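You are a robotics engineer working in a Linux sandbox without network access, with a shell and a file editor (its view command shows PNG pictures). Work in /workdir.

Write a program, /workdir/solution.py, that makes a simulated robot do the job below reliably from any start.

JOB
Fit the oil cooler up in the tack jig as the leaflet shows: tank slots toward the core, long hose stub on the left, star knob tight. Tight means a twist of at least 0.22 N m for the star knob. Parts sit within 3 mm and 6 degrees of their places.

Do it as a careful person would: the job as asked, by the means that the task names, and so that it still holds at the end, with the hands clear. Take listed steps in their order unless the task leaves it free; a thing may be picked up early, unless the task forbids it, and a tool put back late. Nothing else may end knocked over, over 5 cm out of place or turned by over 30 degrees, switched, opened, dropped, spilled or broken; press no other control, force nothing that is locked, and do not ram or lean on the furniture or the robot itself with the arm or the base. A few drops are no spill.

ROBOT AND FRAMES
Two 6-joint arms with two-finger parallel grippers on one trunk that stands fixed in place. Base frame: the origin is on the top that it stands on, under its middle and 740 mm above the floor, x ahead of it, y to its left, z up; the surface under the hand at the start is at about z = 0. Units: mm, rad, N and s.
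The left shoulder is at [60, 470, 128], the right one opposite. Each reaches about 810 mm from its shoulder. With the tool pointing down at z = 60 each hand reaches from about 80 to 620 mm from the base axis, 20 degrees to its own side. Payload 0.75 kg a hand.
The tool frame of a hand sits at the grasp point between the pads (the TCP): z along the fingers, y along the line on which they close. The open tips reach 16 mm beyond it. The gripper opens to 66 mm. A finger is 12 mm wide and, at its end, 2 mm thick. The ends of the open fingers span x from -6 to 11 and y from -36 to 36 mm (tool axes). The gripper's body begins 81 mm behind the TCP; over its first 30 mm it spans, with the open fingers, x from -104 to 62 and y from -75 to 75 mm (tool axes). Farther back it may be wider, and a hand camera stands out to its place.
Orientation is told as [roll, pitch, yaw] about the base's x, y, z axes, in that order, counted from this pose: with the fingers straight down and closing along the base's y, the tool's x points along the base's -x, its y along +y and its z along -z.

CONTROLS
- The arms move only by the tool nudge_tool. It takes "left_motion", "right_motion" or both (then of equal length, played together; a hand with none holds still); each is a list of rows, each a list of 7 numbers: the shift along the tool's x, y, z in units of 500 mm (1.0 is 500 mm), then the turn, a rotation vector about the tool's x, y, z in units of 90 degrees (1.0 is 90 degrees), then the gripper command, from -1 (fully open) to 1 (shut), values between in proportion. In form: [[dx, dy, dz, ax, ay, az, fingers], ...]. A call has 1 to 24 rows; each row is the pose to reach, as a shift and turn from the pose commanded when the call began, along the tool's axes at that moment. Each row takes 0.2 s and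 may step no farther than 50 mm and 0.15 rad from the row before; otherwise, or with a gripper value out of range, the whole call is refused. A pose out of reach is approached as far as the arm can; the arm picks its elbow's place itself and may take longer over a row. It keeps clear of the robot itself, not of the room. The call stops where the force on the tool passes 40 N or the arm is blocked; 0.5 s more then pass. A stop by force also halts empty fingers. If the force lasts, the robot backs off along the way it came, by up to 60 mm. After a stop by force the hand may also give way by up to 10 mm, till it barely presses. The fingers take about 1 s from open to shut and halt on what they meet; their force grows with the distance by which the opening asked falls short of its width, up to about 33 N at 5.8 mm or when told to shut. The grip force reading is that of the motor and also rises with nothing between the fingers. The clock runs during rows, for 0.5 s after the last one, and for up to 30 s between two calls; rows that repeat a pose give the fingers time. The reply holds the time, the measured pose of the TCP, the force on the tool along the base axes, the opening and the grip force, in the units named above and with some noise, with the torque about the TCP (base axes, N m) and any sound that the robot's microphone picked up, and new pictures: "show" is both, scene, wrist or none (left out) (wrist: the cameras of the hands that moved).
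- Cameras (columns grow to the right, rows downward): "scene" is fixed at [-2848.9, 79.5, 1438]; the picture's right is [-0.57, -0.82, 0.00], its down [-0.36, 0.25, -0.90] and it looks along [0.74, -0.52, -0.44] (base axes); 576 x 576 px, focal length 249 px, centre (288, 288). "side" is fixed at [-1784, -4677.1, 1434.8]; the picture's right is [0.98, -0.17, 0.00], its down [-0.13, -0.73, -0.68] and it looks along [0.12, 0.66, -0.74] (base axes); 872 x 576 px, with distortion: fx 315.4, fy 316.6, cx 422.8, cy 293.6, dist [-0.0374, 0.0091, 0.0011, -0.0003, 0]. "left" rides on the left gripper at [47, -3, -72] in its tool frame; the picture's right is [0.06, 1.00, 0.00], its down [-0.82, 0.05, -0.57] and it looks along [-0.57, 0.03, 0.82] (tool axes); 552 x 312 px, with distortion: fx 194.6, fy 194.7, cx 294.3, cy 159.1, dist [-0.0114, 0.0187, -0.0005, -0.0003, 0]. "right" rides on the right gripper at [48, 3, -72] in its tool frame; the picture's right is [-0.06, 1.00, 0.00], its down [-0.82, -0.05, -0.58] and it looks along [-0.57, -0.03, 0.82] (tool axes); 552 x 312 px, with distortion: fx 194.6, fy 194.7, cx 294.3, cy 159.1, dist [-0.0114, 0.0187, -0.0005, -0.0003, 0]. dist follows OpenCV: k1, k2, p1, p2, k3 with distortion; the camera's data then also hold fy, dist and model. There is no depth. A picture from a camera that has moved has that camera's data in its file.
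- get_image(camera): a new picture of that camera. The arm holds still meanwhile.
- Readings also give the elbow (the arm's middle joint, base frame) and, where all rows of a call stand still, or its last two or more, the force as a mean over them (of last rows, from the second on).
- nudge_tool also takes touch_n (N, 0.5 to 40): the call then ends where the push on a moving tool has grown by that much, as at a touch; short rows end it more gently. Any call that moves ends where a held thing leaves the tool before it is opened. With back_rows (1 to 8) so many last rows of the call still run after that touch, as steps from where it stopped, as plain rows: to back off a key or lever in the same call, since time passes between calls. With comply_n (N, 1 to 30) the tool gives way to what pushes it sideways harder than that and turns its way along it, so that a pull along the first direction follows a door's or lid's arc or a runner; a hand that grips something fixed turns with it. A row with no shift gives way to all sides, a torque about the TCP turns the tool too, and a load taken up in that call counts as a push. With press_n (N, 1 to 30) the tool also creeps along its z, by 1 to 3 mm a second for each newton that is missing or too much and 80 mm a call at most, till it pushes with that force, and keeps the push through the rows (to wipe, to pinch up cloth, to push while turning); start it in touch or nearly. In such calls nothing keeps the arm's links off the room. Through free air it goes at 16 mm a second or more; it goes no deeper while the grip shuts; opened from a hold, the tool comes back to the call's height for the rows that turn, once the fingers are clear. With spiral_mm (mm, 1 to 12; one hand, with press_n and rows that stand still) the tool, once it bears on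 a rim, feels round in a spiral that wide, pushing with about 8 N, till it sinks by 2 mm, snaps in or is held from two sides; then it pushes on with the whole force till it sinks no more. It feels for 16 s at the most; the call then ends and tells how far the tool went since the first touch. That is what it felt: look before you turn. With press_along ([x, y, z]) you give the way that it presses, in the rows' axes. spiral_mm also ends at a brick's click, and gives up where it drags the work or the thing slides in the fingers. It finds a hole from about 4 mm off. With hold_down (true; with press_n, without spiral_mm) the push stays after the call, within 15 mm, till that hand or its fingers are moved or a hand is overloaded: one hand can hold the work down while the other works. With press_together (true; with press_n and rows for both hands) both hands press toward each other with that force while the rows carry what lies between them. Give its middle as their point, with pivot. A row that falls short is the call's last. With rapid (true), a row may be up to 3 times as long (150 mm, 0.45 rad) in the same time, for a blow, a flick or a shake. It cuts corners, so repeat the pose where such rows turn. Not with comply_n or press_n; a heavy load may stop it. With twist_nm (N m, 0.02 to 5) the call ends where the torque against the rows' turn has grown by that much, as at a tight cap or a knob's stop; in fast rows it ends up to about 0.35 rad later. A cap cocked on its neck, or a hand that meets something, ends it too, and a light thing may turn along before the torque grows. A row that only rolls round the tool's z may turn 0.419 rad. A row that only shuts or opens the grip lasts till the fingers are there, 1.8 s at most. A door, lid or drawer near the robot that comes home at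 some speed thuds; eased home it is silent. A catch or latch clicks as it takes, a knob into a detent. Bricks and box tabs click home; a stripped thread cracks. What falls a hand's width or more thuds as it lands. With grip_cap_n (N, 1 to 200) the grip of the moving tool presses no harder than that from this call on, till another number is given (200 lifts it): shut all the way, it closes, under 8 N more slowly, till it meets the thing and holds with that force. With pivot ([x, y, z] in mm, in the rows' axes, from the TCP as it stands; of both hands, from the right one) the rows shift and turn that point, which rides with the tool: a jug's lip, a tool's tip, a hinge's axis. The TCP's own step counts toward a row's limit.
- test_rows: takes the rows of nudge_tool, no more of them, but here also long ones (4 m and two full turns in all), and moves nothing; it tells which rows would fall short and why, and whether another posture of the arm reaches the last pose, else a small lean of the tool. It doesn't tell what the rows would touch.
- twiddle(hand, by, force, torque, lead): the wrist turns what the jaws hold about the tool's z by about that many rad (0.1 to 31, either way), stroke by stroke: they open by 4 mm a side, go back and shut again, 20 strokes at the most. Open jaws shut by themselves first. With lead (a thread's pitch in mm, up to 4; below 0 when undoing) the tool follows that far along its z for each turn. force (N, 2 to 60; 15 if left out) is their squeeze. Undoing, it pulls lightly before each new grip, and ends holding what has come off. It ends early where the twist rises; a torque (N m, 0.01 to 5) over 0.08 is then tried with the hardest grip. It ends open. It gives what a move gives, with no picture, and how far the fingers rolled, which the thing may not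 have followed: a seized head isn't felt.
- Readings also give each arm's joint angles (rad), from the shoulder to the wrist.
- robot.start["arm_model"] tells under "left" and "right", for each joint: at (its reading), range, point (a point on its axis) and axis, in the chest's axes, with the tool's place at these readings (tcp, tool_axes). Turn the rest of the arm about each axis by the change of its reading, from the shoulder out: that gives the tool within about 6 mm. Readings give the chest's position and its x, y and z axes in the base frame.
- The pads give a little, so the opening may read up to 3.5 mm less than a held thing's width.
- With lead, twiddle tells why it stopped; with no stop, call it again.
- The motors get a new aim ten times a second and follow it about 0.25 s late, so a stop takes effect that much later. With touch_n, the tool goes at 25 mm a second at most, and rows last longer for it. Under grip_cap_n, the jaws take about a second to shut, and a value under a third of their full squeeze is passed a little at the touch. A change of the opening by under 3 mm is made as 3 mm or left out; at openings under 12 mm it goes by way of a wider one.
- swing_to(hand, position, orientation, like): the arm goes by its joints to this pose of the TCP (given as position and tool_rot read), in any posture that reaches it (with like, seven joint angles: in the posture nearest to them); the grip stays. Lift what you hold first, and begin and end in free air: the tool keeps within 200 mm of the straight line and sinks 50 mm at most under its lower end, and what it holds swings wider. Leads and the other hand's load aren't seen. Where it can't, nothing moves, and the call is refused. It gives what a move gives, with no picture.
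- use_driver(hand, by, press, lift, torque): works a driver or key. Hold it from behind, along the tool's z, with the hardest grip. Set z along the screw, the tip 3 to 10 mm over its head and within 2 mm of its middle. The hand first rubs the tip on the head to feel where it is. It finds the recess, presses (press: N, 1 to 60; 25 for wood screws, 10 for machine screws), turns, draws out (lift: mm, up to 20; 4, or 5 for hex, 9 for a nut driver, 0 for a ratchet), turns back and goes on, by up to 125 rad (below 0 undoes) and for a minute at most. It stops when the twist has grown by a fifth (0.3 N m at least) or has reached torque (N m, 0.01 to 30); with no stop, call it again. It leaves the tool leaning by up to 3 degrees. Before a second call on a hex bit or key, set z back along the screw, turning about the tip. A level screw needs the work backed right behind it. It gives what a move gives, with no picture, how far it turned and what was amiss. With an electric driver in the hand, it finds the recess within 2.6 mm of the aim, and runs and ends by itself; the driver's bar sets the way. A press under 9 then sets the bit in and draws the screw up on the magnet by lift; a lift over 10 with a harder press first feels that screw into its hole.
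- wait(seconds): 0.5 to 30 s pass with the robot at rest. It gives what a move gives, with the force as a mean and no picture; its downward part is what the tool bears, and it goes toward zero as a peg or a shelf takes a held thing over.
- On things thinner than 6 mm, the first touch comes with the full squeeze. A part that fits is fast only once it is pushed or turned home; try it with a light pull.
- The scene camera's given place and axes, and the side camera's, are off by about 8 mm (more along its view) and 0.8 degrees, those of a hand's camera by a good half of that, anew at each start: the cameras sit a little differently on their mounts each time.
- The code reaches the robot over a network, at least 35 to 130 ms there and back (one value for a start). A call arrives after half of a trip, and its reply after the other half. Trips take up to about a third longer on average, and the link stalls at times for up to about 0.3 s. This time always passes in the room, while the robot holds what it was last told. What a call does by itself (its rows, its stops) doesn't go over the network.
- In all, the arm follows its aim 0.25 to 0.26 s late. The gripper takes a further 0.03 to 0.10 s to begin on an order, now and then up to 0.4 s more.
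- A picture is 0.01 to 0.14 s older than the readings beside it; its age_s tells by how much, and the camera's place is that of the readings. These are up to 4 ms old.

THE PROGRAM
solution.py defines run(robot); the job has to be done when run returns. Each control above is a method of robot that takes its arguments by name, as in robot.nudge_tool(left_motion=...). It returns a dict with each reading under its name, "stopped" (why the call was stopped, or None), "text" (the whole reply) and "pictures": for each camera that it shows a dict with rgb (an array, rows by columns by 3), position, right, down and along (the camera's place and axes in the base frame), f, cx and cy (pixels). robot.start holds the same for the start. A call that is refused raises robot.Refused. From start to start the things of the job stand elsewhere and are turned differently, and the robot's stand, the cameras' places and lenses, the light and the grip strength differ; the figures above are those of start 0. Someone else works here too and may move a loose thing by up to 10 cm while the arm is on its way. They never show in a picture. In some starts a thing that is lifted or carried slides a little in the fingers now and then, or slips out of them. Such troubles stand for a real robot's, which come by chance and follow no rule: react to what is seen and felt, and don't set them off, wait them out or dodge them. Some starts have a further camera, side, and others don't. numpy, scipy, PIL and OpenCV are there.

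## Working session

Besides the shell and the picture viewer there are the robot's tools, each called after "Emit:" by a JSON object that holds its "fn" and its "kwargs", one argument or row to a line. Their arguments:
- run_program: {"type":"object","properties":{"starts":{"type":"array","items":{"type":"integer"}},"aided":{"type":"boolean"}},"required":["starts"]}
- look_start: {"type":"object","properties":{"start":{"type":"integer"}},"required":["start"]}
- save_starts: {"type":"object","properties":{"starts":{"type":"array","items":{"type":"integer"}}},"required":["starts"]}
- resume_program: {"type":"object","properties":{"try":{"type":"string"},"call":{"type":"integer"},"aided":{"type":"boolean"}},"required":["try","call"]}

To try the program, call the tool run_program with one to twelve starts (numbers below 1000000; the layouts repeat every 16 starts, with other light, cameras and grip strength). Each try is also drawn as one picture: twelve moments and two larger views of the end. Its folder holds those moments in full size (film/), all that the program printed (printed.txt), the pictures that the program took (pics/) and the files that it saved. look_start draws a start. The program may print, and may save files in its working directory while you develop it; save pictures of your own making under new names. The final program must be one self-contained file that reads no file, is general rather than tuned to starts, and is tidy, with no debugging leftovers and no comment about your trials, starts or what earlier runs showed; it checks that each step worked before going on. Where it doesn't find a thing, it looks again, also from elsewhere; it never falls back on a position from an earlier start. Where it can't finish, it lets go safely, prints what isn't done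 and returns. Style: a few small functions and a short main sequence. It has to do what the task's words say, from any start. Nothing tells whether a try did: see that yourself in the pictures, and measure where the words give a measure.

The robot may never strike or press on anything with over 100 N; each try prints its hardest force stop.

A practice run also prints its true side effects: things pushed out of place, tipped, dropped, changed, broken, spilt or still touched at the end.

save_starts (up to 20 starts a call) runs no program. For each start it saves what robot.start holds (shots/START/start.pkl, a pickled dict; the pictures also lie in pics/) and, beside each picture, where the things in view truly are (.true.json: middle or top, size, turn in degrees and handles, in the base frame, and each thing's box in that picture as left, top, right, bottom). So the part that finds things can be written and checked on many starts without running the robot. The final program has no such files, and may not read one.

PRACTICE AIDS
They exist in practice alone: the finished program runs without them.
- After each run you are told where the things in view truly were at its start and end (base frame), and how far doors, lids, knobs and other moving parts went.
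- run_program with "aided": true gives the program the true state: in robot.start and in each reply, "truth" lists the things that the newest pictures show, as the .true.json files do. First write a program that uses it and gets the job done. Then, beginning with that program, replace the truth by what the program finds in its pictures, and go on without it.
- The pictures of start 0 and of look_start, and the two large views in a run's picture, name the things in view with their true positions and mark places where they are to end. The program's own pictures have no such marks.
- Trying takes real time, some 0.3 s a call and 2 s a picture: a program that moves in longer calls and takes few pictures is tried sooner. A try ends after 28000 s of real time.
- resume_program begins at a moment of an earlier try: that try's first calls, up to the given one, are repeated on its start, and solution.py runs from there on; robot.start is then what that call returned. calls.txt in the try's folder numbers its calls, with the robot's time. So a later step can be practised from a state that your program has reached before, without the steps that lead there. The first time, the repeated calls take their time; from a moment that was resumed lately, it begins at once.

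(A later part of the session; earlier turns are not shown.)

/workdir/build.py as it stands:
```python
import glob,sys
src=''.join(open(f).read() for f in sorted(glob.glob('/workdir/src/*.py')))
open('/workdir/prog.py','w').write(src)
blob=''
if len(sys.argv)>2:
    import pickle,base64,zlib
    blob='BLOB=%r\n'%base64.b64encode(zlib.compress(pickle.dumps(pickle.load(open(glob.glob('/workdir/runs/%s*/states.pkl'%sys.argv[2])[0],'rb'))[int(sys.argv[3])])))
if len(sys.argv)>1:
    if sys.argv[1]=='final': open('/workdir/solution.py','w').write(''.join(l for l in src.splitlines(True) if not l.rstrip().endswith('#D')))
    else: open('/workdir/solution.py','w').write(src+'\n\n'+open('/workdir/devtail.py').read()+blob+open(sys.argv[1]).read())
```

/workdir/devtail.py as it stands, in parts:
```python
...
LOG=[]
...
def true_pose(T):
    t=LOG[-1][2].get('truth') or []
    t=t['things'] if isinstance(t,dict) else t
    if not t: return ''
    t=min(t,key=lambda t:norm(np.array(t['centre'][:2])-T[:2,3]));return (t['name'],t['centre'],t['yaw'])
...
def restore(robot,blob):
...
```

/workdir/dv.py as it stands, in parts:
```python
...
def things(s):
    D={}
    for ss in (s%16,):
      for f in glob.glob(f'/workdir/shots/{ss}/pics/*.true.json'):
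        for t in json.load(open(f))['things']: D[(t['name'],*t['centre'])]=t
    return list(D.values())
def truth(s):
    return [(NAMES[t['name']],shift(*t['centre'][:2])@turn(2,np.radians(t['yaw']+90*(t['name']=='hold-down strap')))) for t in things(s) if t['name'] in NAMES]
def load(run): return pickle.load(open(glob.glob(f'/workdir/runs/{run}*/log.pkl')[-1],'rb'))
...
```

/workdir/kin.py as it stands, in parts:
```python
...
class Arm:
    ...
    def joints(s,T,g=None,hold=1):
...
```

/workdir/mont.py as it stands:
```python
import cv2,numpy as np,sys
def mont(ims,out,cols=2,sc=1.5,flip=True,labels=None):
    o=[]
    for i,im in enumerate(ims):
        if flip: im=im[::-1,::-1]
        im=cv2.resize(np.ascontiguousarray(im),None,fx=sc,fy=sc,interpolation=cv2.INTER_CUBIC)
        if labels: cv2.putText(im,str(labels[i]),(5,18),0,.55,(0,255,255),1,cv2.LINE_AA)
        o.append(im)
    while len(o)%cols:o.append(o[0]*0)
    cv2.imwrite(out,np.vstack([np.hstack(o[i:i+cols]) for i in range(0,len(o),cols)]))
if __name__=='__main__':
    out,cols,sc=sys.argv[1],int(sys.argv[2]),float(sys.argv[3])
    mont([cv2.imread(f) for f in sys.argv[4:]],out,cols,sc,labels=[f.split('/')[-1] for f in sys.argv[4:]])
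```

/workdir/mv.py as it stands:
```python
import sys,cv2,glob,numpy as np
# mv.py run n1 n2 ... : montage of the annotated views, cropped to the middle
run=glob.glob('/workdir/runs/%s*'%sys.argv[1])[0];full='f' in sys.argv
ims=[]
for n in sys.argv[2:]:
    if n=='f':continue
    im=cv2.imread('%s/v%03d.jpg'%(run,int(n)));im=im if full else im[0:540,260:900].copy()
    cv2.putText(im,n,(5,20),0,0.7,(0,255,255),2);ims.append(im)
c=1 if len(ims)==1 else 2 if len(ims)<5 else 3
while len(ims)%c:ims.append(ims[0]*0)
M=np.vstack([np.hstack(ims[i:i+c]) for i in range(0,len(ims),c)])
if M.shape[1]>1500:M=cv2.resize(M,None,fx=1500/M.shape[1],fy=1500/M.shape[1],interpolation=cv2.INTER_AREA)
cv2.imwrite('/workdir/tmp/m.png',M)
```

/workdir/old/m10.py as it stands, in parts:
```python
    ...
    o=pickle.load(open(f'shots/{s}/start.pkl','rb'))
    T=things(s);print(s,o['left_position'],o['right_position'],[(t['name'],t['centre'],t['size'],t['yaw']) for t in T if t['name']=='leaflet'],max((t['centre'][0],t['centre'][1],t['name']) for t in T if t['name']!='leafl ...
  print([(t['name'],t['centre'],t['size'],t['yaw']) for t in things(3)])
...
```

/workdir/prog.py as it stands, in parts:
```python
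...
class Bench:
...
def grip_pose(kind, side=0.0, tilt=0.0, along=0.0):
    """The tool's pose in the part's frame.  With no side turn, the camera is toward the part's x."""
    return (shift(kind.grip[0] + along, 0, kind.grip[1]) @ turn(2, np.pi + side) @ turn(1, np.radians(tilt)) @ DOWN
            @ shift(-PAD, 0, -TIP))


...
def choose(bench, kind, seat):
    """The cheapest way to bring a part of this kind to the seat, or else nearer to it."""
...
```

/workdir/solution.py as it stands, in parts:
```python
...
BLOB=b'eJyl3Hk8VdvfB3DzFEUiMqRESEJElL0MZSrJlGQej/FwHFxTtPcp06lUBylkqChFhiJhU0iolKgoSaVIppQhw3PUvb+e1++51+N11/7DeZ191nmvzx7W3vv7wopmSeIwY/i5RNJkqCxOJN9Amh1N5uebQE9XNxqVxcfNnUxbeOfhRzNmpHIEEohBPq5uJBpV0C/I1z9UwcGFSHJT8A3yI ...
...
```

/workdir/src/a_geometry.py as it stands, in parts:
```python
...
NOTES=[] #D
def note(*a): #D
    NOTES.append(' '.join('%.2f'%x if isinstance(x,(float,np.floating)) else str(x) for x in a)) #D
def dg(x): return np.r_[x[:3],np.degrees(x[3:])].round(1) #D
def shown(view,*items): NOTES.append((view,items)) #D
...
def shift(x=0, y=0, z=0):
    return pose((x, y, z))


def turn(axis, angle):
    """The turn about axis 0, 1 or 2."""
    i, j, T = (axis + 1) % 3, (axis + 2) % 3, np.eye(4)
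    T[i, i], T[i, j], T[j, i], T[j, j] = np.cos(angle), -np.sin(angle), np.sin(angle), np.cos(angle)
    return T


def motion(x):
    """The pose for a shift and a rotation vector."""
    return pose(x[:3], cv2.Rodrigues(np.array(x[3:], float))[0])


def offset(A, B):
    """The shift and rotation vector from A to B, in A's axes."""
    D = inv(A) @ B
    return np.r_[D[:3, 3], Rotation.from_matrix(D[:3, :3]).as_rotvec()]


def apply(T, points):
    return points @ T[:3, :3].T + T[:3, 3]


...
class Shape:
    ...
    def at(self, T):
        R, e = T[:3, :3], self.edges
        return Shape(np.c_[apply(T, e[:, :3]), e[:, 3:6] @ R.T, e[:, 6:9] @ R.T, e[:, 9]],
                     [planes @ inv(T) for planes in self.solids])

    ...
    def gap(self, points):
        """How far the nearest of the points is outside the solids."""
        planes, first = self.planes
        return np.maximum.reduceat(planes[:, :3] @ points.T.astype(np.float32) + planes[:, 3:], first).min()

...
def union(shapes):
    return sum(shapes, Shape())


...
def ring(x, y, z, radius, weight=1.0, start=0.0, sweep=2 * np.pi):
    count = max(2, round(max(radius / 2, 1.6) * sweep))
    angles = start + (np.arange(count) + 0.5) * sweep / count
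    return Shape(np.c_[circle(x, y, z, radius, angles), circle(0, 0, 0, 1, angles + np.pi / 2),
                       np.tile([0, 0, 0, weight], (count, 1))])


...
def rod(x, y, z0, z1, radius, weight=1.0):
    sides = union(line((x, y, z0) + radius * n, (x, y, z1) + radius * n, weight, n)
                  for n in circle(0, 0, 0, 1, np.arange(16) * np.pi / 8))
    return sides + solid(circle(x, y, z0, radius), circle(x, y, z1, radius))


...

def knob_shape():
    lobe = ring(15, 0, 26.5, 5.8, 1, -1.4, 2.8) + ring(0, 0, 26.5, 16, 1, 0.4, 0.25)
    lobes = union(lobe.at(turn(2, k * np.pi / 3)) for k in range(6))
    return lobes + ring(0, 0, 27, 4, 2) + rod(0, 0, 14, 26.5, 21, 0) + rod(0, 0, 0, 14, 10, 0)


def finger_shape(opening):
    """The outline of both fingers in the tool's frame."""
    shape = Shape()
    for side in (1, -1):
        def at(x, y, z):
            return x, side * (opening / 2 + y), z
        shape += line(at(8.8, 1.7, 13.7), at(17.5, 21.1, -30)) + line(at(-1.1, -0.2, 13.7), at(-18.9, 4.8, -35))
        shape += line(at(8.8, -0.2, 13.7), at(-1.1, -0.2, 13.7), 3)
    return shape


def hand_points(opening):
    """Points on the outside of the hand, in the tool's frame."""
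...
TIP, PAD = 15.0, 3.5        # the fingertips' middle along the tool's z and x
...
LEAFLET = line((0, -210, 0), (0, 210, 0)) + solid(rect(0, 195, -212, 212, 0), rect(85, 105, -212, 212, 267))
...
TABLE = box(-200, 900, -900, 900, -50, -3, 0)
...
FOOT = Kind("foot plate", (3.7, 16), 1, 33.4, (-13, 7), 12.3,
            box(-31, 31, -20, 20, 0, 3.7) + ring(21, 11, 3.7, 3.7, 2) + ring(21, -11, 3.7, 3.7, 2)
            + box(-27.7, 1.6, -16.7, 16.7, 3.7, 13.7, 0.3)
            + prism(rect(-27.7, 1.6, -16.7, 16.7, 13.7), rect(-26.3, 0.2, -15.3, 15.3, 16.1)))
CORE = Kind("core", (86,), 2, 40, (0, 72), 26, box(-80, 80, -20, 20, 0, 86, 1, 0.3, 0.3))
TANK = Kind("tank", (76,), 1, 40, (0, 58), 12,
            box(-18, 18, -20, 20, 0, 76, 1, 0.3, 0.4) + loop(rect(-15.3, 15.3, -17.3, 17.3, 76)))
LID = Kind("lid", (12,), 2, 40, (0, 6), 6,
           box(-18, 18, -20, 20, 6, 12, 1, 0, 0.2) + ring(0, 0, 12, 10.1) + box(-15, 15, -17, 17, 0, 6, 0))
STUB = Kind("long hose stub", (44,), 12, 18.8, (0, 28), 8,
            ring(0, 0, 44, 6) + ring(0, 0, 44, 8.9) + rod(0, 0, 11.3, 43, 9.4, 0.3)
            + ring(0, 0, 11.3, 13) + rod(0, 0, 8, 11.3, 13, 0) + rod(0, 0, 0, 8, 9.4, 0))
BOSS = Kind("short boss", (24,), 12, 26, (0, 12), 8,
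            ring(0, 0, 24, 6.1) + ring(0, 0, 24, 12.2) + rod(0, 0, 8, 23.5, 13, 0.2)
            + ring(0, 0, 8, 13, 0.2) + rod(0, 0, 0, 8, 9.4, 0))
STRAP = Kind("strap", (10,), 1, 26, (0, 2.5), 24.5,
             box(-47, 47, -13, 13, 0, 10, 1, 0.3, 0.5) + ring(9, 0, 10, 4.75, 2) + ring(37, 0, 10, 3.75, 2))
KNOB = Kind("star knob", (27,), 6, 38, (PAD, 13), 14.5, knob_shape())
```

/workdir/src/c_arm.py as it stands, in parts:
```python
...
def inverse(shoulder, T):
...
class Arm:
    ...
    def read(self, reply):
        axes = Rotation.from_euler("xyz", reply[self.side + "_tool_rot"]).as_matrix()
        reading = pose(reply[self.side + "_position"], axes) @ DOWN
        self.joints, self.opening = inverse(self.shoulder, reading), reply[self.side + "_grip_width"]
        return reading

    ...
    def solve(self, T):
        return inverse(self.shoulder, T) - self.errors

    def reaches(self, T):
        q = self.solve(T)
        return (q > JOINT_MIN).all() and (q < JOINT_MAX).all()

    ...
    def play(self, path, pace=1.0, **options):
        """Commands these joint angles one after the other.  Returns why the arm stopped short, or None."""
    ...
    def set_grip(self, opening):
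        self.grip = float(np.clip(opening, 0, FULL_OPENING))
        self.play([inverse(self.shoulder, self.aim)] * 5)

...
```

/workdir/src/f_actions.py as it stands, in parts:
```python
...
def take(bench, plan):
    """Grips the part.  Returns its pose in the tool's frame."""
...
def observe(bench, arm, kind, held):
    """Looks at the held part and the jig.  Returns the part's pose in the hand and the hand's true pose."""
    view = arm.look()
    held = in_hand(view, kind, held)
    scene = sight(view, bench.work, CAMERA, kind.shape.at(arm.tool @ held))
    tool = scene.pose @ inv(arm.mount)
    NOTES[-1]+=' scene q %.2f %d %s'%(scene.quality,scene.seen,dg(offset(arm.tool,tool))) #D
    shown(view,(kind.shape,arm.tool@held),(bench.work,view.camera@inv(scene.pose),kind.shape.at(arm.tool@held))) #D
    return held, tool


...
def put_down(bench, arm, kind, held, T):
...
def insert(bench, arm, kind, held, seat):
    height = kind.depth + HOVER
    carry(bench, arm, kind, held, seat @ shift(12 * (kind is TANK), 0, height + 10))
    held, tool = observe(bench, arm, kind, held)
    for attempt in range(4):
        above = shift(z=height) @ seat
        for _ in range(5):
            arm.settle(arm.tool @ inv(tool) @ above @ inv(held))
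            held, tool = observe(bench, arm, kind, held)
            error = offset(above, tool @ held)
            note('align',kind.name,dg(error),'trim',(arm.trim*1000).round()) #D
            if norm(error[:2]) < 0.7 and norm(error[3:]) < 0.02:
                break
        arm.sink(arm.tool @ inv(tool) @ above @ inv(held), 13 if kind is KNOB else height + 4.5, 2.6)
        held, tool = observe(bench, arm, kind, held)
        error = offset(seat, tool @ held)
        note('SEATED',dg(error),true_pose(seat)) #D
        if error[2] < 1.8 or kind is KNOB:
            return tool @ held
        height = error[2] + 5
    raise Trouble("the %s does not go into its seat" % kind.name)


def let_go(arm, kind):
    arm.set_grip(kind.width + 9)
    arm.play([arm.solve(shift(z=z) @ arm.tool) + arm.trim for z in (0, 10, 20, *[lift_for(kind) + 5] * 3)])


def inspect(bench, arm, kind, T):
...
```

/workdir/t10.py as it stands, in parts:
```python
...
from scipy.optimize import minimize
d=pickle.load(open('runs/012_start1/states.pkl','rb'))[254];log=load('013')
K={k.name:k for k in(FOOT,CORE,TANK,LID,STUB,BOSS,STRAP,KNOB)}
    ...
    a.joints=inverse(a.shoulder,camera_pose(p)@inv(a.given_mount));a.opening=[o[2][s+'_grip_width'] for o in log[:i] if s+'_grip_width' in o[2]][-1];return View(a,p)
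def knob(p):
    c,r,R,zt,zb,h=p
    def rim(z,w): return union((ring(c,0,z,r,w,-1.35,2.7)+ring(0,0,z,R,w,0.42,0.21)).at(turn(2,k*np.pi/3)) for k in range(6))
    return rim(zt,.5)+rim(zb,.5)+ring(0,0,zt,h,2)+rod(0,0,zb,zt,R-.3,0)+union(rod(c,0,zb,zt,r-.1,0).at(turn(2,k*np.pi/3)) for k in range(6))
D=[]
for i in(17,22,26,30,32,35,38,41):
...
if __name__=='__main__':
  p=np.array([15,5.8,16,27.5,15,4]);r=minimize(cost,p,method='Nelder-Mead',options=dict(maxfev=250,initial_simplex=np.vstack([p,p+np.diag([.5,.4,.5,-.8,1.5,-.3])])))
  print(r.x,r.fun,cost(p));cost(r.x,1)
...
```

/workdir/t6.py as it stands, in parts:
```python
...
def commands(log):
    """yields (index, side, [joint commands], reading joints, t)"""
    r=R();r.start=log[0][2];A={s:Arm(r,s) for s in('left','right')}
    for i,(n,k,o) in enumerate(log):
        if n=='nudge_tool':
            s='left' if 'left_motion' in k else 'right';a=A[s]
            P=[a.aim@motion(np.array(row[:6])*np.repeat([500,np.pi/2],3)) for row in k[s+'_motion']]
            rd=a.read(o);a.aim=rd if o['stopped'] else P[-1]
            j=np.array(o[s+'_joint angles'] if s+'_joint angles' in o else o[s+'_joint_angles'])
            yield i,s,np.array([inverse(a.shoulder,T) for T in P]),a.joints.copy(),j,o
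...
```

View /workdir/tmp/m.png

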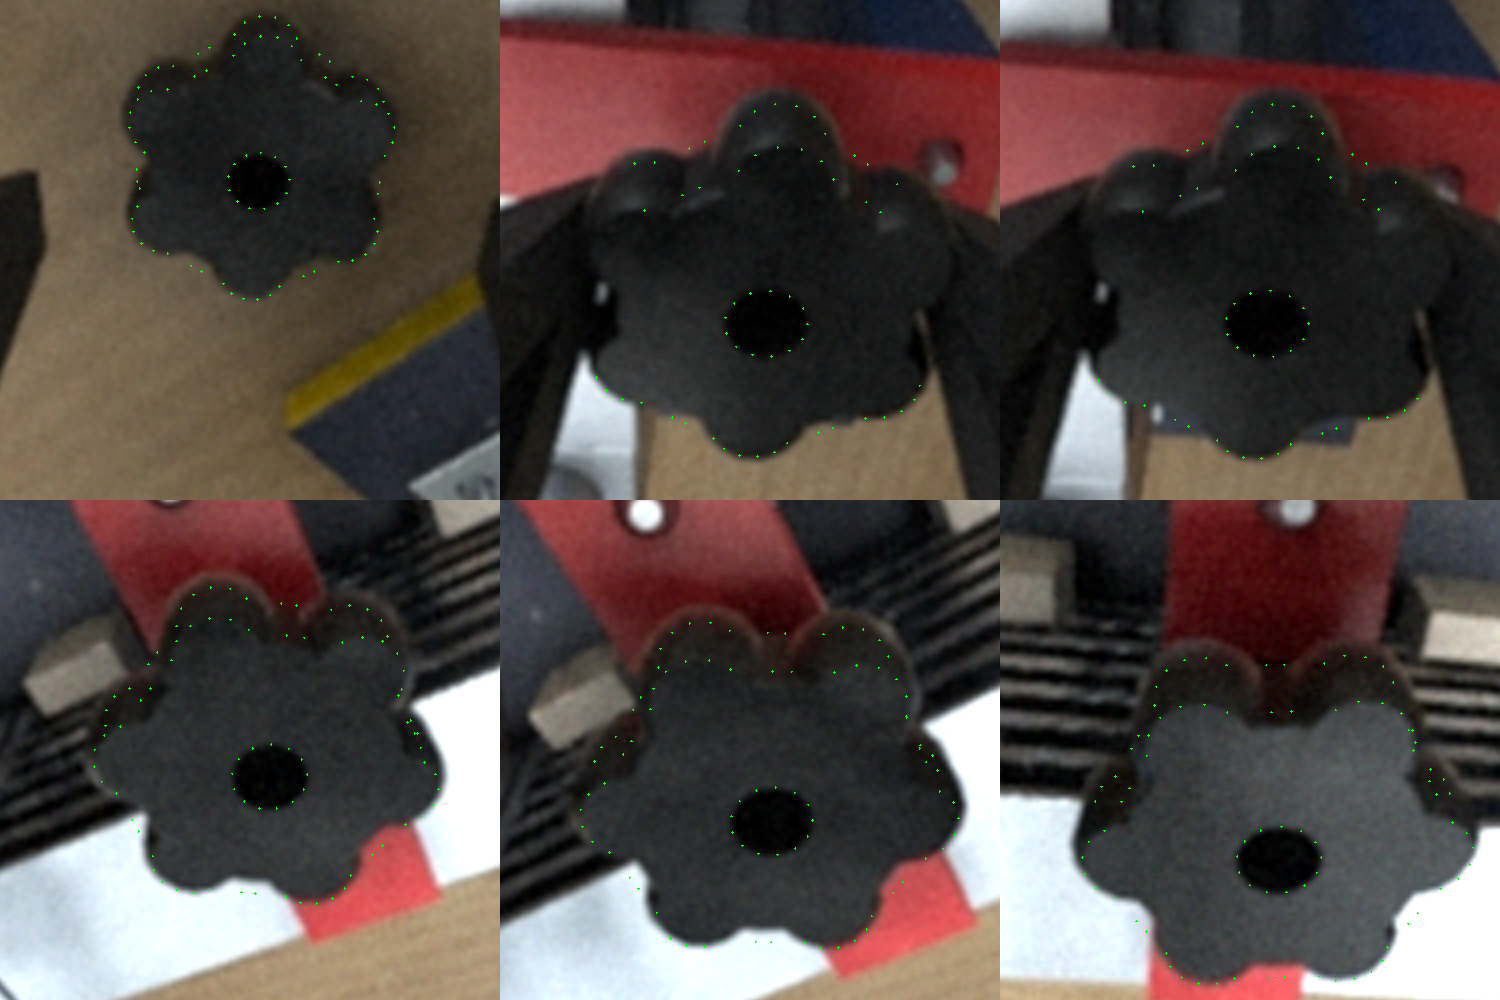

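```bash
cd /workdir && python3 - <<'E'
s=open('t10.py').read()
a=s.index('def knob(p)');b=s.index('D=[]')
s=s[:a]+'''def knob(p):
    r,R,zt,rb,zb,h=p
    lobe=ring(15,0,zt,r,.5,-1.4,2.8)+ring(0,0,zt,R,.5,0.36,0.33)+ring(15,0,zb,rb,.7,-1.7,3.4)+rod(15,0,zb,zt-1.5,rb-.1,0)
    return union(lobe.at(turn(2,k*np.pi/3)) for k in range(6))+ring(0,0,27,h,2)+rod(0,0,0,14,10,0)+rod(0,0,zt-3,zt,R,0)
'''+s[b:]
s=s.replace("p=np.array([15,5.8,16,27.5,15,4])","p=np.array([4.9,16,26.6,6,15,4.2])").replace("[.5,.4,.5,-.8,1.5,-.3]","[.4,.4,.5,-.4,-1,-.3]")
open('t10.py','w').write(s)
E
python3 t10.py | tail -9
```

```text
[ 4.63 15.2  26.96  5.29 15.34  4.2 ] -3.6275327605405105 -3.110037893933667
17 0.37 [ 0.1  0.1 -0.  -0.1  0.1 -0.6] free 0.44 [ 0.38 -0.16 -0.53] [-0.   0.  -0.6]
22 0.49 [ 0.2  0.2  0.2 -0.1  0.2  0.3] free 0.58 [0.15 0.55 0.8 ] [-0.1  1.2  0. ]
26 0.43 [-0.1 -0.   0.1  0.  -0.2 -0.4] free 0.54 [-0.02  0.27  0.53] [ 0.  -0.6 -0.1]
30 0.47 [ 0.2  0.4  0.2 -0.2 -0.  -1.3] free 0.55 [ 0.37 -0.3   0.51] [-0.2 -0.8 -0.2]
32 0.4 [-0.3 -0.3 -0.1  0.1 -0.2  0.1] free 0.49 [-0.29  0.32  0.1 ] [ 0.1 -0.6 -0.1]
35 0.48 [ 0.4 -0.1 -0.1  0.1  0.2 -0.4] free 0.58 [-0.67 -0.29 -0.6 ] [-0.  -0.  -0.4]
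38 0.47 [ 0.   0.5  0.1 -0.4  0.1 -0.3] free 0.55 [-0.88 -0.2  -0.28] [-0.   0.  -0.2]
41 0.51 [ 0.2  0.3  0.1 -0.3  0.2  0.2] free 0.6 [-0.78 -0.34 -0.26] [-0.  -0.   0.2]
```

```bash
cd /workdir && python3 - <<'E'
p='src/a_geometry.py';s=open(p).read()
a=s.index('def knob_shape');b=s.index('def finger_shape')
s=s[:a]+'''def knob_shape():
    lobe = ring(15, 0, 27, 4.65, 0.7, -1.4, 2.8) + ring(0, 0, 27, 15.2, 0.7, 0.36, 0.33)
    lobe += ring(15, 0, 15.3, 5.4, 1, -1.7, 3.4) + rod(15, 0, 15.3, 25.5, 5.3, 0)
    lobes = union(lobe.at(turn(2, k * np.pi / 3)) for k in range(6))
    return lobes + ring(0, 0, 27, 4.2, 2) + rod(0, 0, 24, 27, 15.2, 0) + rod(0, 0, 0, 24, 10, 0)


'''+s[b:]
s=s.replace('(PAD, 13), 14.5, knob_shape())','(PAD, 13), 7, knob_shape())')
open(p,'w').write(s)
p='src/f_actions.py';s=open(p).read()
s=s.replace("13 if kind is KNOB else height + 4.5","height + 4.5").replace(" or kind is KNOB:",":")
s=s.replace("    return held, tool\n","    est(bench,kind,tool@held) #D\n    return held, tool\n")
open(p,'w').write(s)
p='src/a_geometry.py';s=open(p).read()
s=s.replace("def dg(x)","def est(*a): pass #D\ndef dg(x)")
open(p,'w').write(s)
E
cat >> devtail.py <<'E'
def est(b,kind,T):
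    t=LOG[-1][2].get('truth') or []
    if not t: return
    J=shift(248.5,50) if b.jig[0,3]>225 else shift(198.5,100);T=J@inv(b.jig)@T@shift(z=kind.levels[-1]/2)
    t=min(t,key=lambda t:norm(np.array(t['centre'])-T[:3,3]));NOTES[-1]+=' EST %s %s'%(kind.name.split()[-1],(T[:3,:3].T@(T[:3,3]-t['centre'])).round(1))
E
cat > x_k.py <<'E'
@dev
def run(robot):
    b=restore(robot,BLOB);kind=KNOB;seat=b.jig@shift(42,0,115.5)@turn(2,np.pi/2)
    for _ in range(5):
        plan=choose(b,kind,seat);arm=plan.arm
        held=take(b,plan)
        if plan.goal is seat: break
        put_down(b,arm,kind,held,plan.goal)
    T=insert(b,arm,kind,held,seat)
    def tq(): r=LOG[-1][2];return 'tq',r['left_wrist_torque'],'F',r['left_ft_force'],'lag',((inverse(arm.shoulder,arm.aim)-arm.joints)*1000).round(),'w',arm.opening
    for i in range(14):
        q=inverse(arm.shoulder,arm.aim);ang=2.6-q[5]
        end=inverse(arm.shoulder,shift(z=-1.25*ang/2/np.pi)@arm.aim);end[5]=2.6
        stop=arm.play([end],0.8,twist_nm=0.15)
        note('turned',stop,arm.joints[5],*tq())
        if stop:
            for k in range(12):
                q=inverse(arm.shoulder,arm.aim);q[5]+=0.03;arm.play([q,q]);note('  probe',arm.joints[5],*tq())
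                if abs(LOG[-1][2]['left_wrist_torque'][2])>0.5:break
            if k<11:break
        arm.set_grip(54)
        q=inverse(arm.shoulder,arm.aim);q[5]-=np.pi/3*int((q[5]+2.7)/(np.pi/3));arm.play([q],2.5)
        held,tool=observe(b,arm,kind,held);note('knob',LOG[-2][2]['t'],dg(offset(seat,tool@held))[:3],'held',dg(offset(inv(plan.grip),held)),true_pose(tool@held))
        arm.set_grip(0)
    let_go(arm,CORE);inspect(b,arm,KNOB,shift(z=-7.5)@seat@turn(2,-arm.joints[5]))
E
python3 build.py x_k.py 012 254
```

```text
(no output)
```

Emit:
{"fn": "resume_program", "kwargs": {
  "try": "012_start1",
  "call": 254,
  "aided": true
}}

```text
start 1: the program ran to its end; ended at 812 s after 101 calls; force stops 0; side effects: none; picture: runs/014_start1/film.png
truly, at the start (base frame, mm): small core middle [475.0, 343.0, 43.0], turned -154.0 degrees; hold-down strap middle [397.0, -81.0, 5.0], turned -172.0 degrees; foot plate middle [148.0, 229.0, 8.0], turned -147.0 degrees; slotted tank middle [359.0, 449.0, 38.0], turned -149.0 degrees; tank lid middle [340.0, 292.0, 6.0], turned 108.0 degrees; foot plate middle [470.0, -144.0, 8.0], turned 105.0 degrees; slotted tank middle [349.0, -204.0, 38.0], turned -29.0 degrees; tank lid middle [389.0, 97.0, 6.0], turned 36.0 degrees; long hose stub middle [243.0, 299.0, 22.0], turned 146.0 degrees; short threaded boss middle [482.0, -246.0, 12.0], turned -165.0 degrees; star knob middle [317.0, -288.0, 14.0], turned -134.0 degrees; tack jig middle [271.0, 50.0, 61.0], turned -90.0 degrees; leaflet middle [700.0, 76.0, 133.0], turned -99.0 degrees
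truly, at the end (base frame, mm): small core middle [249.0, 50.0, 55.0], turned 90.0 degrees; hold-down strap middle [281.0, 51.0, 103.0], turned -91.0 degrees; foot plate middle [249.0, 162.0, 20.0], turned 91.0 degrees; slotted tank middle [249.0, 149.0, 54.0], turned 91.0 degrees; tank lid middle [249.0, 150.0, 92.0], turned 91.0 degrees; foot plate middle [248.0, -62.0, 20.0], turned -90.0 degrees; slotted tank middle [249.0, -49.0, 54.0], turned -90.0 degrees; tank lid middle [248.0, -48.0, 92.0], turned 90.0 degrees; long hose stub middle [250.0, 150.0, 112.0], turned 86.0 degrees; short threaded boss middle [248.0, -48.0, 102.0], turned -104.0 degrees; star knob middle [290.0, 50.0, 122.0], turned -127.0 degrees; tack jig middle [270.0, 50.0, 61.0], turned -90.0 degrees; wide fin middle [247.0, -495.0, 5.0], turned -90.0 degrees; wide fin middle [332.0, -495.0, 5.0], turned -90.0 degrees; narrow fin middle [407.0, -495.0, 5.0], turned -90.0 degrees; long bar middle [460.0, -495.0, 5.0], turned -90.0 degrees
t None calls 102 cpu 24
```

```bash
cd /workdir && cat runs/014*/notes.txt | cut -c1-260
```

```text
#4 spot star knob right q 0.39 95 moved [-1.9  0.5  0.4  0.   0.1 -0.5] at [ 315.76 -290.11    0.39] ('star knob', [317.0, -288.0, 14.0], -134.0)
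#4   err [ 1.4 -0.9  0.2  0.5  1.3  0.1] trim [  0.   4. -10.  -8.  14.   1.]
#6   down err [ 1.4 -0.1 -0.5  0.3 -0.3  0. ]
#7   width 36.60 38
#10   held q 0.49 76 [-0.5 -0.  -0.7 -0.  -0.9  0.2] w 36.60
#17 spot star knob left q 0.41 94 moved [ 0.5 -2.  -0.5  0.   0.   0.8] at [156.54 -67.05  -0.51] ('star knob', [153.0, -67.0, 14.0], -44.0)
#17   err [-0.7  0.   1.9 -0.5  0.3  0.9] trim [  2. -10.  -3. -11.   4.   2.]
#19   down err [-1.3  1.8  0.6 -0.3 -0.   0.2]
#20   width 36.60 38
#22   held q 0.48 74 [ 0.6 -0.   2.2  0.  -0.5 -0.3] w 36.60 scene q 0.48 436 [-1.6  0.   0.7  0.1  0.3 -0.1] EST knob [-0.8 -0.1 -0.5]
#24   held q 0.48 72 [ 0.3 -0.   0.2  0.  -0.3 -0.4] w 36.60 scene q 0.50 428 [-1.7  0.2  0.8  0.1  0.2 -0. ] EST knob [-0.5 -0.1 -0.1]
#24 align star knob [-0.5 -0.6  1.9 -0.1 -0.1 -0.7] trim [  2. -11.   4.  -9.   0.  -0.]
#26   held q 0.50 72 [ 0.6  0.1  0.5 -0.  -0.6 -0.2] w 36.60 scene q 0.48 422 [-1.6  0.1  0.6  0.1  0.2  0. ] EST knob [ 0.2 -0.3  0.9]
#26 align star knob [ 1.4 -0.8 -0.1  0.2 -0.7  0. ] trim [ -1. -12.   5.  -8.  -0.   0.]
#28   held q 0.50 72 [-0.2 -0.  -0.2 -0.   0.1 -0.2] w 36.60 scene q 0.49 419 [-1.5  0.2  0.6  0.2  0.2  0. ] EST knob [-0.3 -0.3  0.1]
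#28 align star knob [-0.3  1.2  1.1  0.1  0.  -0.2] trim [  1. -11.   6.  -7.  -4.   2.]
#30   held q 0.53 72 [ 0.  -0.  -0.   0.   0.1 -0.3] w 36.60 scene q 0.47 418 [-1.4  0.2  0.7  0.2  0.1 -0. ] EST knob [-0.3  0.1  0.7]
#30 align star knob [ 0.7  0.6 -1.3  0.   0.1 -0.4] trim [  1. -10.   1.  -8.  -1.   1.]
#32   held q 0.54 72 [-0.1  0.  -0.   0.   0.1 -0.1] w 36.60 scene q 0.49 419 [-1.4  0.2  0.4  0.1  0.  -0.1] EST knob [ 0.2 -0.1  0.7]
#32 align star knob [-0.8 -1.6 -0.3 -0.3  0.2 -0. ] trim [  1. -14.   5. -10.  -2.   1.]
#35   held q 0.48 73 [ 0.2  0.  -0.4 -0.  -1.2 -0.1] w 36.60 scene q 0.46 415 [-1.5  0.2  0.7  0.2  0.1 -0. ] EST knob [-0.  -0.2  0.4]
#35 SEATED [ 0.2  0.2  0.4 -0.2 -0.8 -0.2] ('star knob', [290.0, 50.0, 129.0], -90.0)
#36 turned None 2.59 tq [-0.16, -0.08, 0.03] F [-5.0, 6.7, 6.9] lag [  4.   8.  12.  -5. -11.  10.] w 36.60
#39   held q 0.18 91 [-1.7 -0.6  7.7  0.3  2.  -0.3] w 53.40 scene q 0.48 534 [1.8 0.2 0.6 0.1 0.1 0. ] EST knob [-1.6  0.8 -2.8]
#39 knob 651.60 [ 1.9 -0.3 -2.8] held [-1.7 -0.6  7.7  0.3  2.  -0.3] ('star knob', [290.0, 50.0, 129.0], 152.0)
#42 turned None 2.59 tq [0.08, 0.1, 0.05] F [-1.2, 1.1, 2.2] lag [ 2. -7.  8. -1. -6. 12.] w 34.20
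#45   held q 0.43 92 [ 1.9  0.6  4.6 -0.3 -1.1  0.5] w 54.30 scene q 0.49 516 [1.9 0.1 0.7 0.1 0.1 0.1] EST knob [ 0.3  0.1 -0.4]
#45 knob 671.20 [-0.2  0.4 -1.4] held [ 0.4  0.  12.3  0.   0.9  0.3] ('star knob', [290.0, 50.0, 128.0], -146.0)
#48 turned None 2.59 tq [-0.04, 0.05, 0.06] F [-1.7, 2.4, 0.1] lag [  3. -10.   7.  -3.  -6.  13.] w 34.20
#51   held q 0.47 90 [ 0.4 -0.7  0.4  0.6 -0.8  0.4] w 54.00 scene q 0.49 519 [1.8 0.1 0.6 0.1 0.1 0.1] EST knob [0.8 0.3 0.1]
#51 knob 690.30 [-0.9  0.  -1.9] held [ 0.9 -0.7 12.6  0.6  0.1  0.7] ('star knob', [290.0, 50.0, 127.0], -86.0)
#54 turned None 2.59 tq [0.03, 0.06, 0.07] F [0.1, -1.0, 0.8] lag [  1. -10.   7.  -1.  -4.   7.] w 33.90
#57   held q 0.49 91 [-0.4  0.3  0.3 -0.1  0.2  0.1] w 54.00 scene q 0.50 515 [2.  0.1 0.4 0.1 0.1 0.1] EST knob [0.8 0.3 0. ]
#57 knob 709.30 [-0.8  0.1 -2.9] held [ 0.5 -0.4 12.9  0.5  0.3  0.8] ('star knob', [290.0, 50.0, 126.0], -26.0)
#60 turned None 2.59 tq [0.09, 0.1, 0.05] F [-2.8, 3.8, -0.9] lag [  2. -12.   9.  -2.  -7.   8.] w 33.90
#63   held q 0.38 86 [ 1.  -1.8  0.4  0.9 -0.4 -0.1] w 54.00 scene q 0.48 526 [1.9 0.1 0.6 0.1 0.1 0.1] EST knob [1.3 0.7 0.7]
#63 knob 728.30 [-1.5 -0.6 -3.3] held [ 1.5 -2.2 13.3  1.5 -0.   0.7] ('star knob', [290.0, 50.0, 125.0], 34.0)
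#66 turned None 2.59 tq [0.06, 0.09, 0.07] F [0.1, 0.8, -0.7] lag [  1. -11.   9.  -0.  -8.  11.] w 33.90
#69   held q 0.45 88 [-0.9 -0.2 -1.1 -0.   0.3 -0.1] w 54.00 scene q 0.47 531 [2.  0.  0.5 0.1 0.2 0.1] EST knob [1.  0.6 1.3]
#69 knob 747.70 [-1.1 -0.5 -4.7] held [ 0.6 -2.3 12.2  1.4  0.3  0.6] ('star knob', [290.0, 50.0, 123.0], 94.0)
#72 turned None 2.59 tq [0.06, 0.19, 0.08] F [0.6, -2.4, 2.3] lag [ 2. -9.  8. -1. -7. 10.] w 34.20
#75   held q 0.12 85 [ 2.8  0.1  1.  -0.1  2.1  0. ] w 54.00 scene q 0.46 519 [2.  0.3 0.5 0.1 0.1 0. ] EST knob [ 7.  -6.1  3.2]
#75 knob 771.50 [-7.1  6.  -4. ] held [ 3.4 -2.2 13.2  1.3  2.4  0.7] ('star knob', [290.0, 50.0, 122.0], 154.0)
#78    [78 nudge_tool] stopped in row 18 (left hand): the torque grew by the amount asked; the commanded pose is now the measured one ['stopped in row 18 (left hand): the torque grew by the amount asked; the commanded pose is now the measured one']
#78 turned stopped in row 18 (left hand): the torque grew by the amount asked; the commanded pose is now the measured one 1.92 tq [0.17, 0.17, -0.22] F [-0.2, 1.9, 1.1] lag [0. 0. 0. 0. 0. 0.] w 34.20
#79   probe 1.92 tq [-0.12, -0.01, -0.02] F [-1.9, 1.5, -0.5] lag [-0. -0.  0.  0. -0. 33.] w 34.20
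#80   probe 1.92 tq [-0.33, 0.03, 0.22] F [-0.3, 1.3, -0.5] lag [-0. -0. -0.  0. -0. 61.] w 34.20
#81   probe 1.94 tq [-0.2, 0.03, 0.3] F [-0.3, -0.1, 0.1] lag [ 0. -1.  1. -1. -1. 65.] w 34.20
#82   probe 1.97 tq [-0.27, 0.02, 0.31] F [-0.5, 1.2, 0.3] lag [-0. -0. -0.  1.  0. 70.] w 34.20
#83   probe 2.00 tq [-0.22, 0.05, 0.37] F [-0.8, 0.0, -0.9] lag [ 0. -1.  1. -0. -1. 73.] w 34.20
#84   probe 2.02 tq [-0.23, 0.05, 0.36] F [-0.1, 1.1, 0.3] lag [ 0. -0.  0. -0. -0. 77.] w 34.20
#85   probe 2.05 tq [-0.19, 0.06, 0.39] F [-0.9, -0.2, 0.7] lag [ 0. -1.  1.  0. -1. 80.] w 34.20
#86   probe 2.08 tq [-0.18, 0.05, 0.4] F [-0.4, -0.4, -0.4] lag [ 0. -1.  1.  0. -1. 81.] w 34.20
#87   probe 2.10 tq [-0.2, -0.01, 0.48] F [-1.4, 1.7, 0.0] lag [ 0. -0.  0. -0. -0. 83.] w 34.20
#88   probe 2.13 tq [-0.18, -0.01, 0.49] F [-2.0, 1.4, -0.3] lag [ 1. -1.  1. -1. -1. 88.] w 34.20
#89   probe 2.16 tq [-0.21, 0.0, 0.5] F [-1.1, 1.6, -0.4] lag [ 0. -2.  2.  0. -3. 87.] w 34.20
#90   probe 2.19 tq [0.04, 0.08, 0.55] F [1.2, -4.0, 0.0] lag [ 0. -1.  2.  0. -2. 91.] w 34.20
#93   held q 0.11 86 [-2.1  0.5  2.4 -0.2 -1.4  0.1] w 54.00 scene q 0.54 332 [ 1.5 -1.3  0.4  0.   0.1 -0. ] EST knob [ 2.7 -2.   3.2]
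#93 knob 801.40 [-1.1  3.5 -3.8] held [ 1.4 -1.8 15.6  1.1  1.   0.7] ('star knob', [290.0, 50.0, 122.0], -123.0)
#95    [95 nudge_tool] stopped in row 2 (left hand): the torque grew by the amount asked; the commanded pose is now the measured one ['stopped in row 2 (left hand): the torque grew by the amount asked; the commanded pose is now the measured one']
#95 turned stopped in row 2 (left hand): the torque grew by the amount asked; the commanded pose is now the measured one -1.92 tq [0.21, 0.23, -0.17] F [0.4, -1.4, -0.5] lag [0. 0. 0. 0. 0. 0.] w 33.90
#96   probe -1.92 tq [0.16, 0.18, 0.09] F [0.9, -2.1, 1.2] lag [ 0.  0. -0. -0.  0. 30.] w 33.90
#97   probe -1.92 tq [0.24, 0.15, 0.29] F [1.4, -3.6, 0.6] lag [-0.  0. -0. -0.  0. 60.] w 33.90
#98   probe -1.92 tq [-0.09, -0.02, 0.51] F [-2.6, 2.3, 0.9] lag [ 0.  0. -0. -0.  0. 86.] w 33.90
#101 after q 0.25 0.61 [-0.1  0.3  0.1 -0.   0.  -0. ] ('star knob', [290.0, 50.0, 122.0], -127.0)
```

```bash
cd /workdir && python3 - <<'E'
from dv import *
log=load('014');d=pickle.load(open('runs/012_start1/states.pkl','rb'))[254]
aim=d['arms'][0]['aim']
for i,(n,k,o) in enumerate(log):
    if n=='nudge_tool' and 'left_motion' in k:
        aim=aim@motion(np.array(k['left_motion'][-1][:6])*np.repeat([500,np.pi/2],3))
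        if 31<=i<=54: print(i,len(k['left_motion']),o['t'],aim[:3,3],o['left_position'],o['left_ft_force'],o['left_grip_width'],o['left_finger_force'],o['left_joint angles'][-1])
E
python3 mv.py 014 35 39 45 69 75 101
```

```text
31 8 635.7 [293.08  52.79 149.34] [293.9, 51.1, 151.6] [-0.1, 0.0, 0.7] 36.6 31.1 -0.534
33 6 638.8 [291.96  53.55 141.16] [293.0, 52.5, 143.0] [1.4, -1.7, 2.3] 36.6 31.4 -0.532
34 6 640.6 [291.92  53.61 132.91] [292.3, 52.0, 140.8] [0.3, -2.1, 13.9] 36.6 30.6 -0.534
36 19 646.0 [291.92  53.61 132.5 ] [291.5, 52.8, 139.8] [-5.0, 6.7, 6.9] 36.6 30.7 -2.592
37 5 648.0 [291.92  53.61 132.5 ] [291.9, 52.8, 133.9] [-1.5, 2.0, 0.8] 53.4 0.1 -2.601
38 15 651.6 [291.92  53.61 132.5 ] [293.4, 53.8, 132.2] [-0.7, 2.5, 0.0] 53.4 0.0 2.632
40 5 655.0 [291.92  53.61 132.51] [292.2, 53.2, 131.9] [0.6, -1.7, 3.6] 34.5 30.4 2.635
41 24 660.4 [291.92  53.61 131.97] [292.5, 51.8, 131.1] [1.6, -3.2, 0.5] 34.5 31.2 -0.023
42 23 665.6 [291.92  53.61 131.46] [291.6, 52.6, 130.4] [-1.2, 1.1, 2.2] 34.2 31.3 -2.588
43 5 667.6 [291.92  53.61 131.47] [291.8, 52.6, 130.3] [-1.4, 1.8, 0.5] 54.3 0.0 -2.595
44 15 671.2 [291.92  53.61 131.47] [292.0, 53.6, 129.0] [-1.6, 2.7, 0.1] 54.3 0.0 2.63
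46 5 674.3 [291.92  53.61 131.47] [292.0, 53.7, 129.5] [-2.8, 4.6, 0.3] 34.2 31.0 2.639
47 24 679.7 [291.92  53.61 130.94] [292.6, 51.9, 129.0] [0.0, -0.4, 0.0] 34.2 31.2 -0.023
48 23 684.9 [291.92  53.61 130.43] [291.6, 52.7, 127.7] [-1.7, 2.4, 0.1] 34.2 31.5 -2.588
49 5 686.7 [291.92  53.61 130.43] [291.5, 53.2, 128.0] [-2.1, 4.6, -1.1] 54.0 0.1 -2.595
50 15 690.3 [291.92  53.61 130.43] [292.9, 53.3, 128.2] [-0.1, -1.5, 1.2] 54.0 0.1 2.632
52 5 693.2 [291.92  53.61 130.43] [292.1, 53.1, 128.1] [2.0, -3.1, 0.4] 34.2 31.3 2.634
53 24 698.7 [291.92  53.61 129.9 ] [292.3, 52.2, 127.2] [3.2, -7.3, 3.4] 33.9 30.9 -0.026
54 23 703.9 [291.92  53.61 129.39] [292.0, 52.7, 126.5] [0.1, -1.0, 0.8] 33.9 30.5 -2.594
```

View /workdir/tmp/m.png

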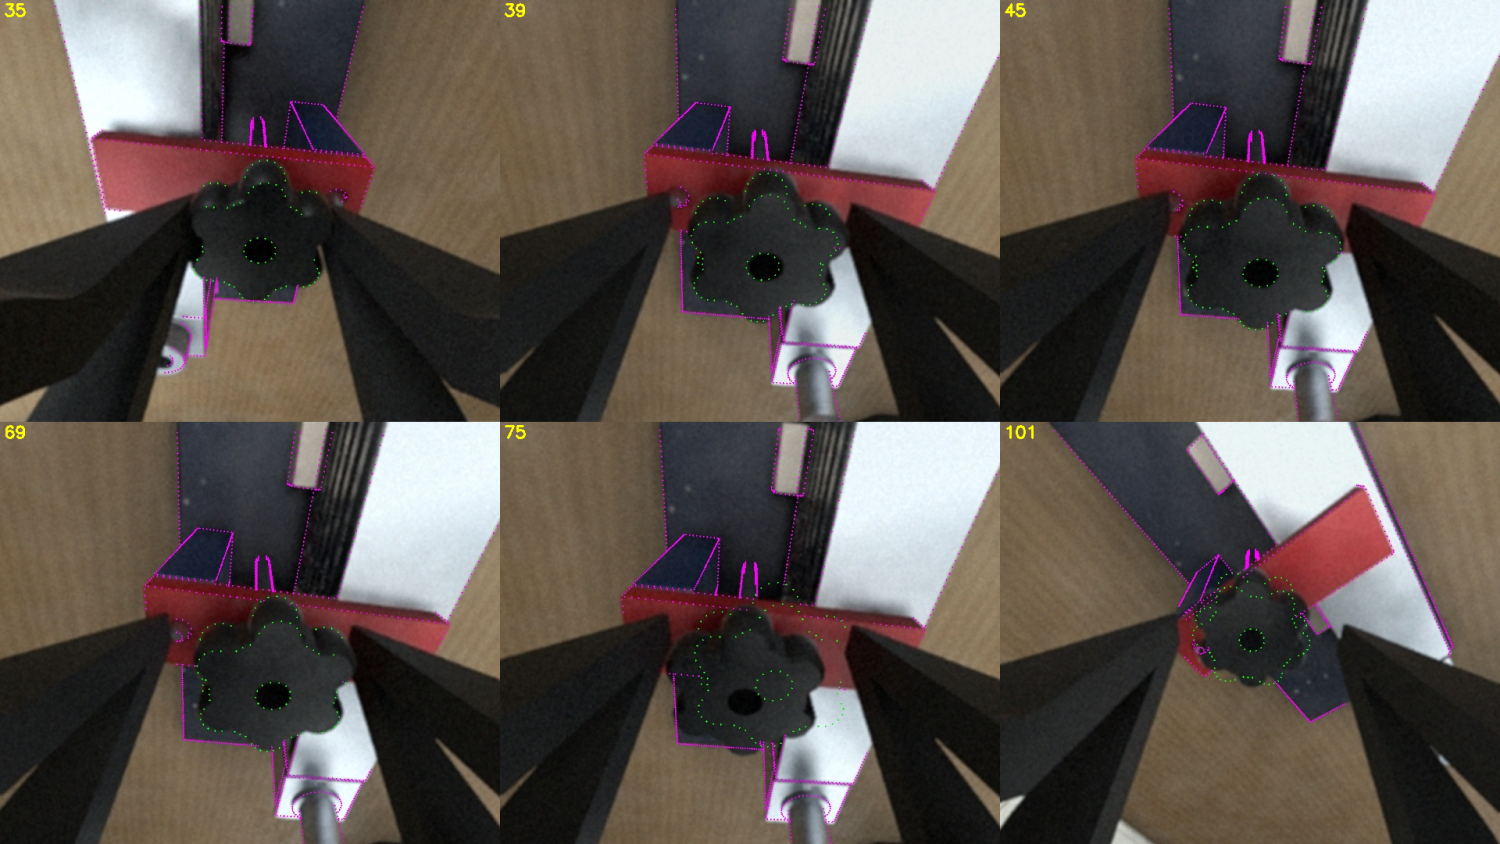

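```bash
cd /workdir && cat > t11.py <<'E'
from dv import *
KINDS={'core':CORE,'strap':STRAP,'foot plate':FOOT,'tank':TANK,'lid':LID,'hose stub':STUB,'boss':BOSS,'star knob':KNOB}
for s in (5,11):
    r=R();r.start=pickle.load(open(f'shots/{s}/start.pkl','rb'));b=Bench(r);T=things(s)
    j=[t for t in T if t['name']=='tack jig'];b.jig=shift(j[0]['centre'][0]-22.5,j[0]['centre'][1])
    for t in T:
        if t['name']=='leaflet': b.leaflet=LEAFLET.at(shift(*t['centre'][:2])@turn(2,np.radians(t['yaw']+90))@shift(-93));print(t['centre'],t['yaw'])
    X=[X for k,X in truth(s) if k=='strap'][0];print(s,X[:2,3],np.degrees(np.arctan2(X[1,0],X[0,0])))
    for arm,k,tilt,al in product(b.arms,range(2),(0,-15,15,-28,28,-40,40),(0,-25,25)):
        T=X@grip_pose(STRAP,np.pi*k,tilt,al)
        if arm.reaches(T) and arm.reaches(shift(z=28)@T): print(arm.side,k,tilt,al,arm.solve(T),[round(float(o.gap(apply(T,hand_points(40)))),1) for o in (TABLE,b.leaflet,b.work)])
E
python3 t11.py
```

```text
[724.0, -4.0, 133.0] -88.0
5 [505.  30.] 10.0
left 0 15 -25 [-0.9   0.99  0.7   0.24  1.33  2.03] [3.8, 133.1, 10.3]
left 0 28 0 [-0.93  0.95  0.83  0.47  1.17  1.89] [2.4, 112.8, 7.8]
left 0 28 -25 [-0.97  0.9   0.94  0.49  1.14  1.83] [2.4, 136.4, 8.2]
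left 0 28 25 [-0.89  1.02  0.7   0.45  1.21  1.96] [2.4, 89.2, 31.3]
left 0 40 0 [-0.99  0.91  1.    0.75  1.05  1.65] [1.3, 113.7, 7.9]
left 0 40 -25 [-1.03  0.87  1.08  0.76  1.05  1.59] [1.3, 137.3, 3.6]
left 0 40 25 [-0.95  0.96  0.91  0.73  1.06  1.72] [1.3, 90.1, 17.2]
left 1 -15 -25 [-0.89  1.01  0.65  0.23  1.36 -1.1 ] [4.1, 107.4, 60.7]
left 1 -28 0 [-0.92  0.96  0.8   0.47  1.18 -1.23] [2.9, 112.1, 63.2]
left 1 -28 -25 [-0.96  0.9   0.91  0.48  1.15 -1.29] [2.9, 135.7, 39.9]
left 1 -28 25 [-0.88  1.04  0.65  0.45  1.23 -1.16] [2.9, 88.5, 79.0]
left 1 -40 0 [-0.98  0.91  0.98  0.74  1.06 -1.47] [2.0, 113.1, 45.8]
left 1 -40 -25 [-1.02  0.87  1.06  0.76  1.06 -1.53] [2.0, 136.7, 25.3]
left 1 -40 25 [-0.94  0.96  0.88  0.72  1.07 -1.4 ] [2.0, 89.6, 64.4]
right 0 28 0 [ 0.95  1.08  0.58 -0.37  1.15 -2.27] [2.4, 112.8, 7.8]
right 0 28 -25 [ 0.98  0.96  0.82 -0.4   1.05 -2.19] [2.4, 136.4, 8.2]
right 0 40 0 [ 1.    0.95  0.92 -0.66  0.87 -1.98] [1.3, 113.7, 7.9]
right 0 40 -25 [ 1.03  0.88  1.06 -0.71  0.84 -1.89] [1.3, 137.3, 3.6]
right 0 40 25 [ 0.97  1.04  0.73 -0.61  0.93 -2.08] [1.3, 90.1, 17.2]
right 1 -28 -25 [ 0.98  0.98  0.76 -0.39  1.08  0.93] [2.9, 135.7, 39.9]
right 1 -40 0 [ 0.99  0.96  0.88 -0.65  0.89  1.13] [2.0, 113.1, 45.8]
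right 1 -40 -25 [ 1.02  0.89  1.03 -0.7   0.85  1.22] [2.0, 136.7, 25.3]
right 1 -40 25 [ 0.96  1.06  0.68 -0.59  0.95  1.03] [2.0, 89.6, 64.4]
11 [508. -13.] -170.0Traceback (most recent call last):
  File "/workdir/t11.py", line 11, in <module>
    if arm.reaches(T) and arm.reaches(shift(z=28)@T): print(arm.side,k,tilt,al,arm.solve(T),[round(float(o.gap(apply(T,hand_points(40)))),1) for o in (TABLE,b.leaflet,b.work)])
                                                                                                         ~~~~~^^^^^^^^^^^^^^^^^^^^^^^^^^
  File "/workdir/prog.py", line 91, in gap
    planes, first = self.planes
                    ^^^^^^^^^^^
    val = self.func(instance)
  File "/workdir/prog.py", line 87, in planes
    return np.vstack(self.solids).astype(np.float32), np.cumsum([0] + [len(s) for s in self.solids[:-1]])
           ~~~~~~~~~^^^^^^^^^^^^^
    return _nx.concatenate(arrs, 0, dtype=dtype, casting=casting)
           ~~~~~~~~~~~~~~~^^^^^^^^^^^^^^^^^^^^^^^^^^^^^^^^^^^^^^^
ValueError: need at least one array to concatenate
```

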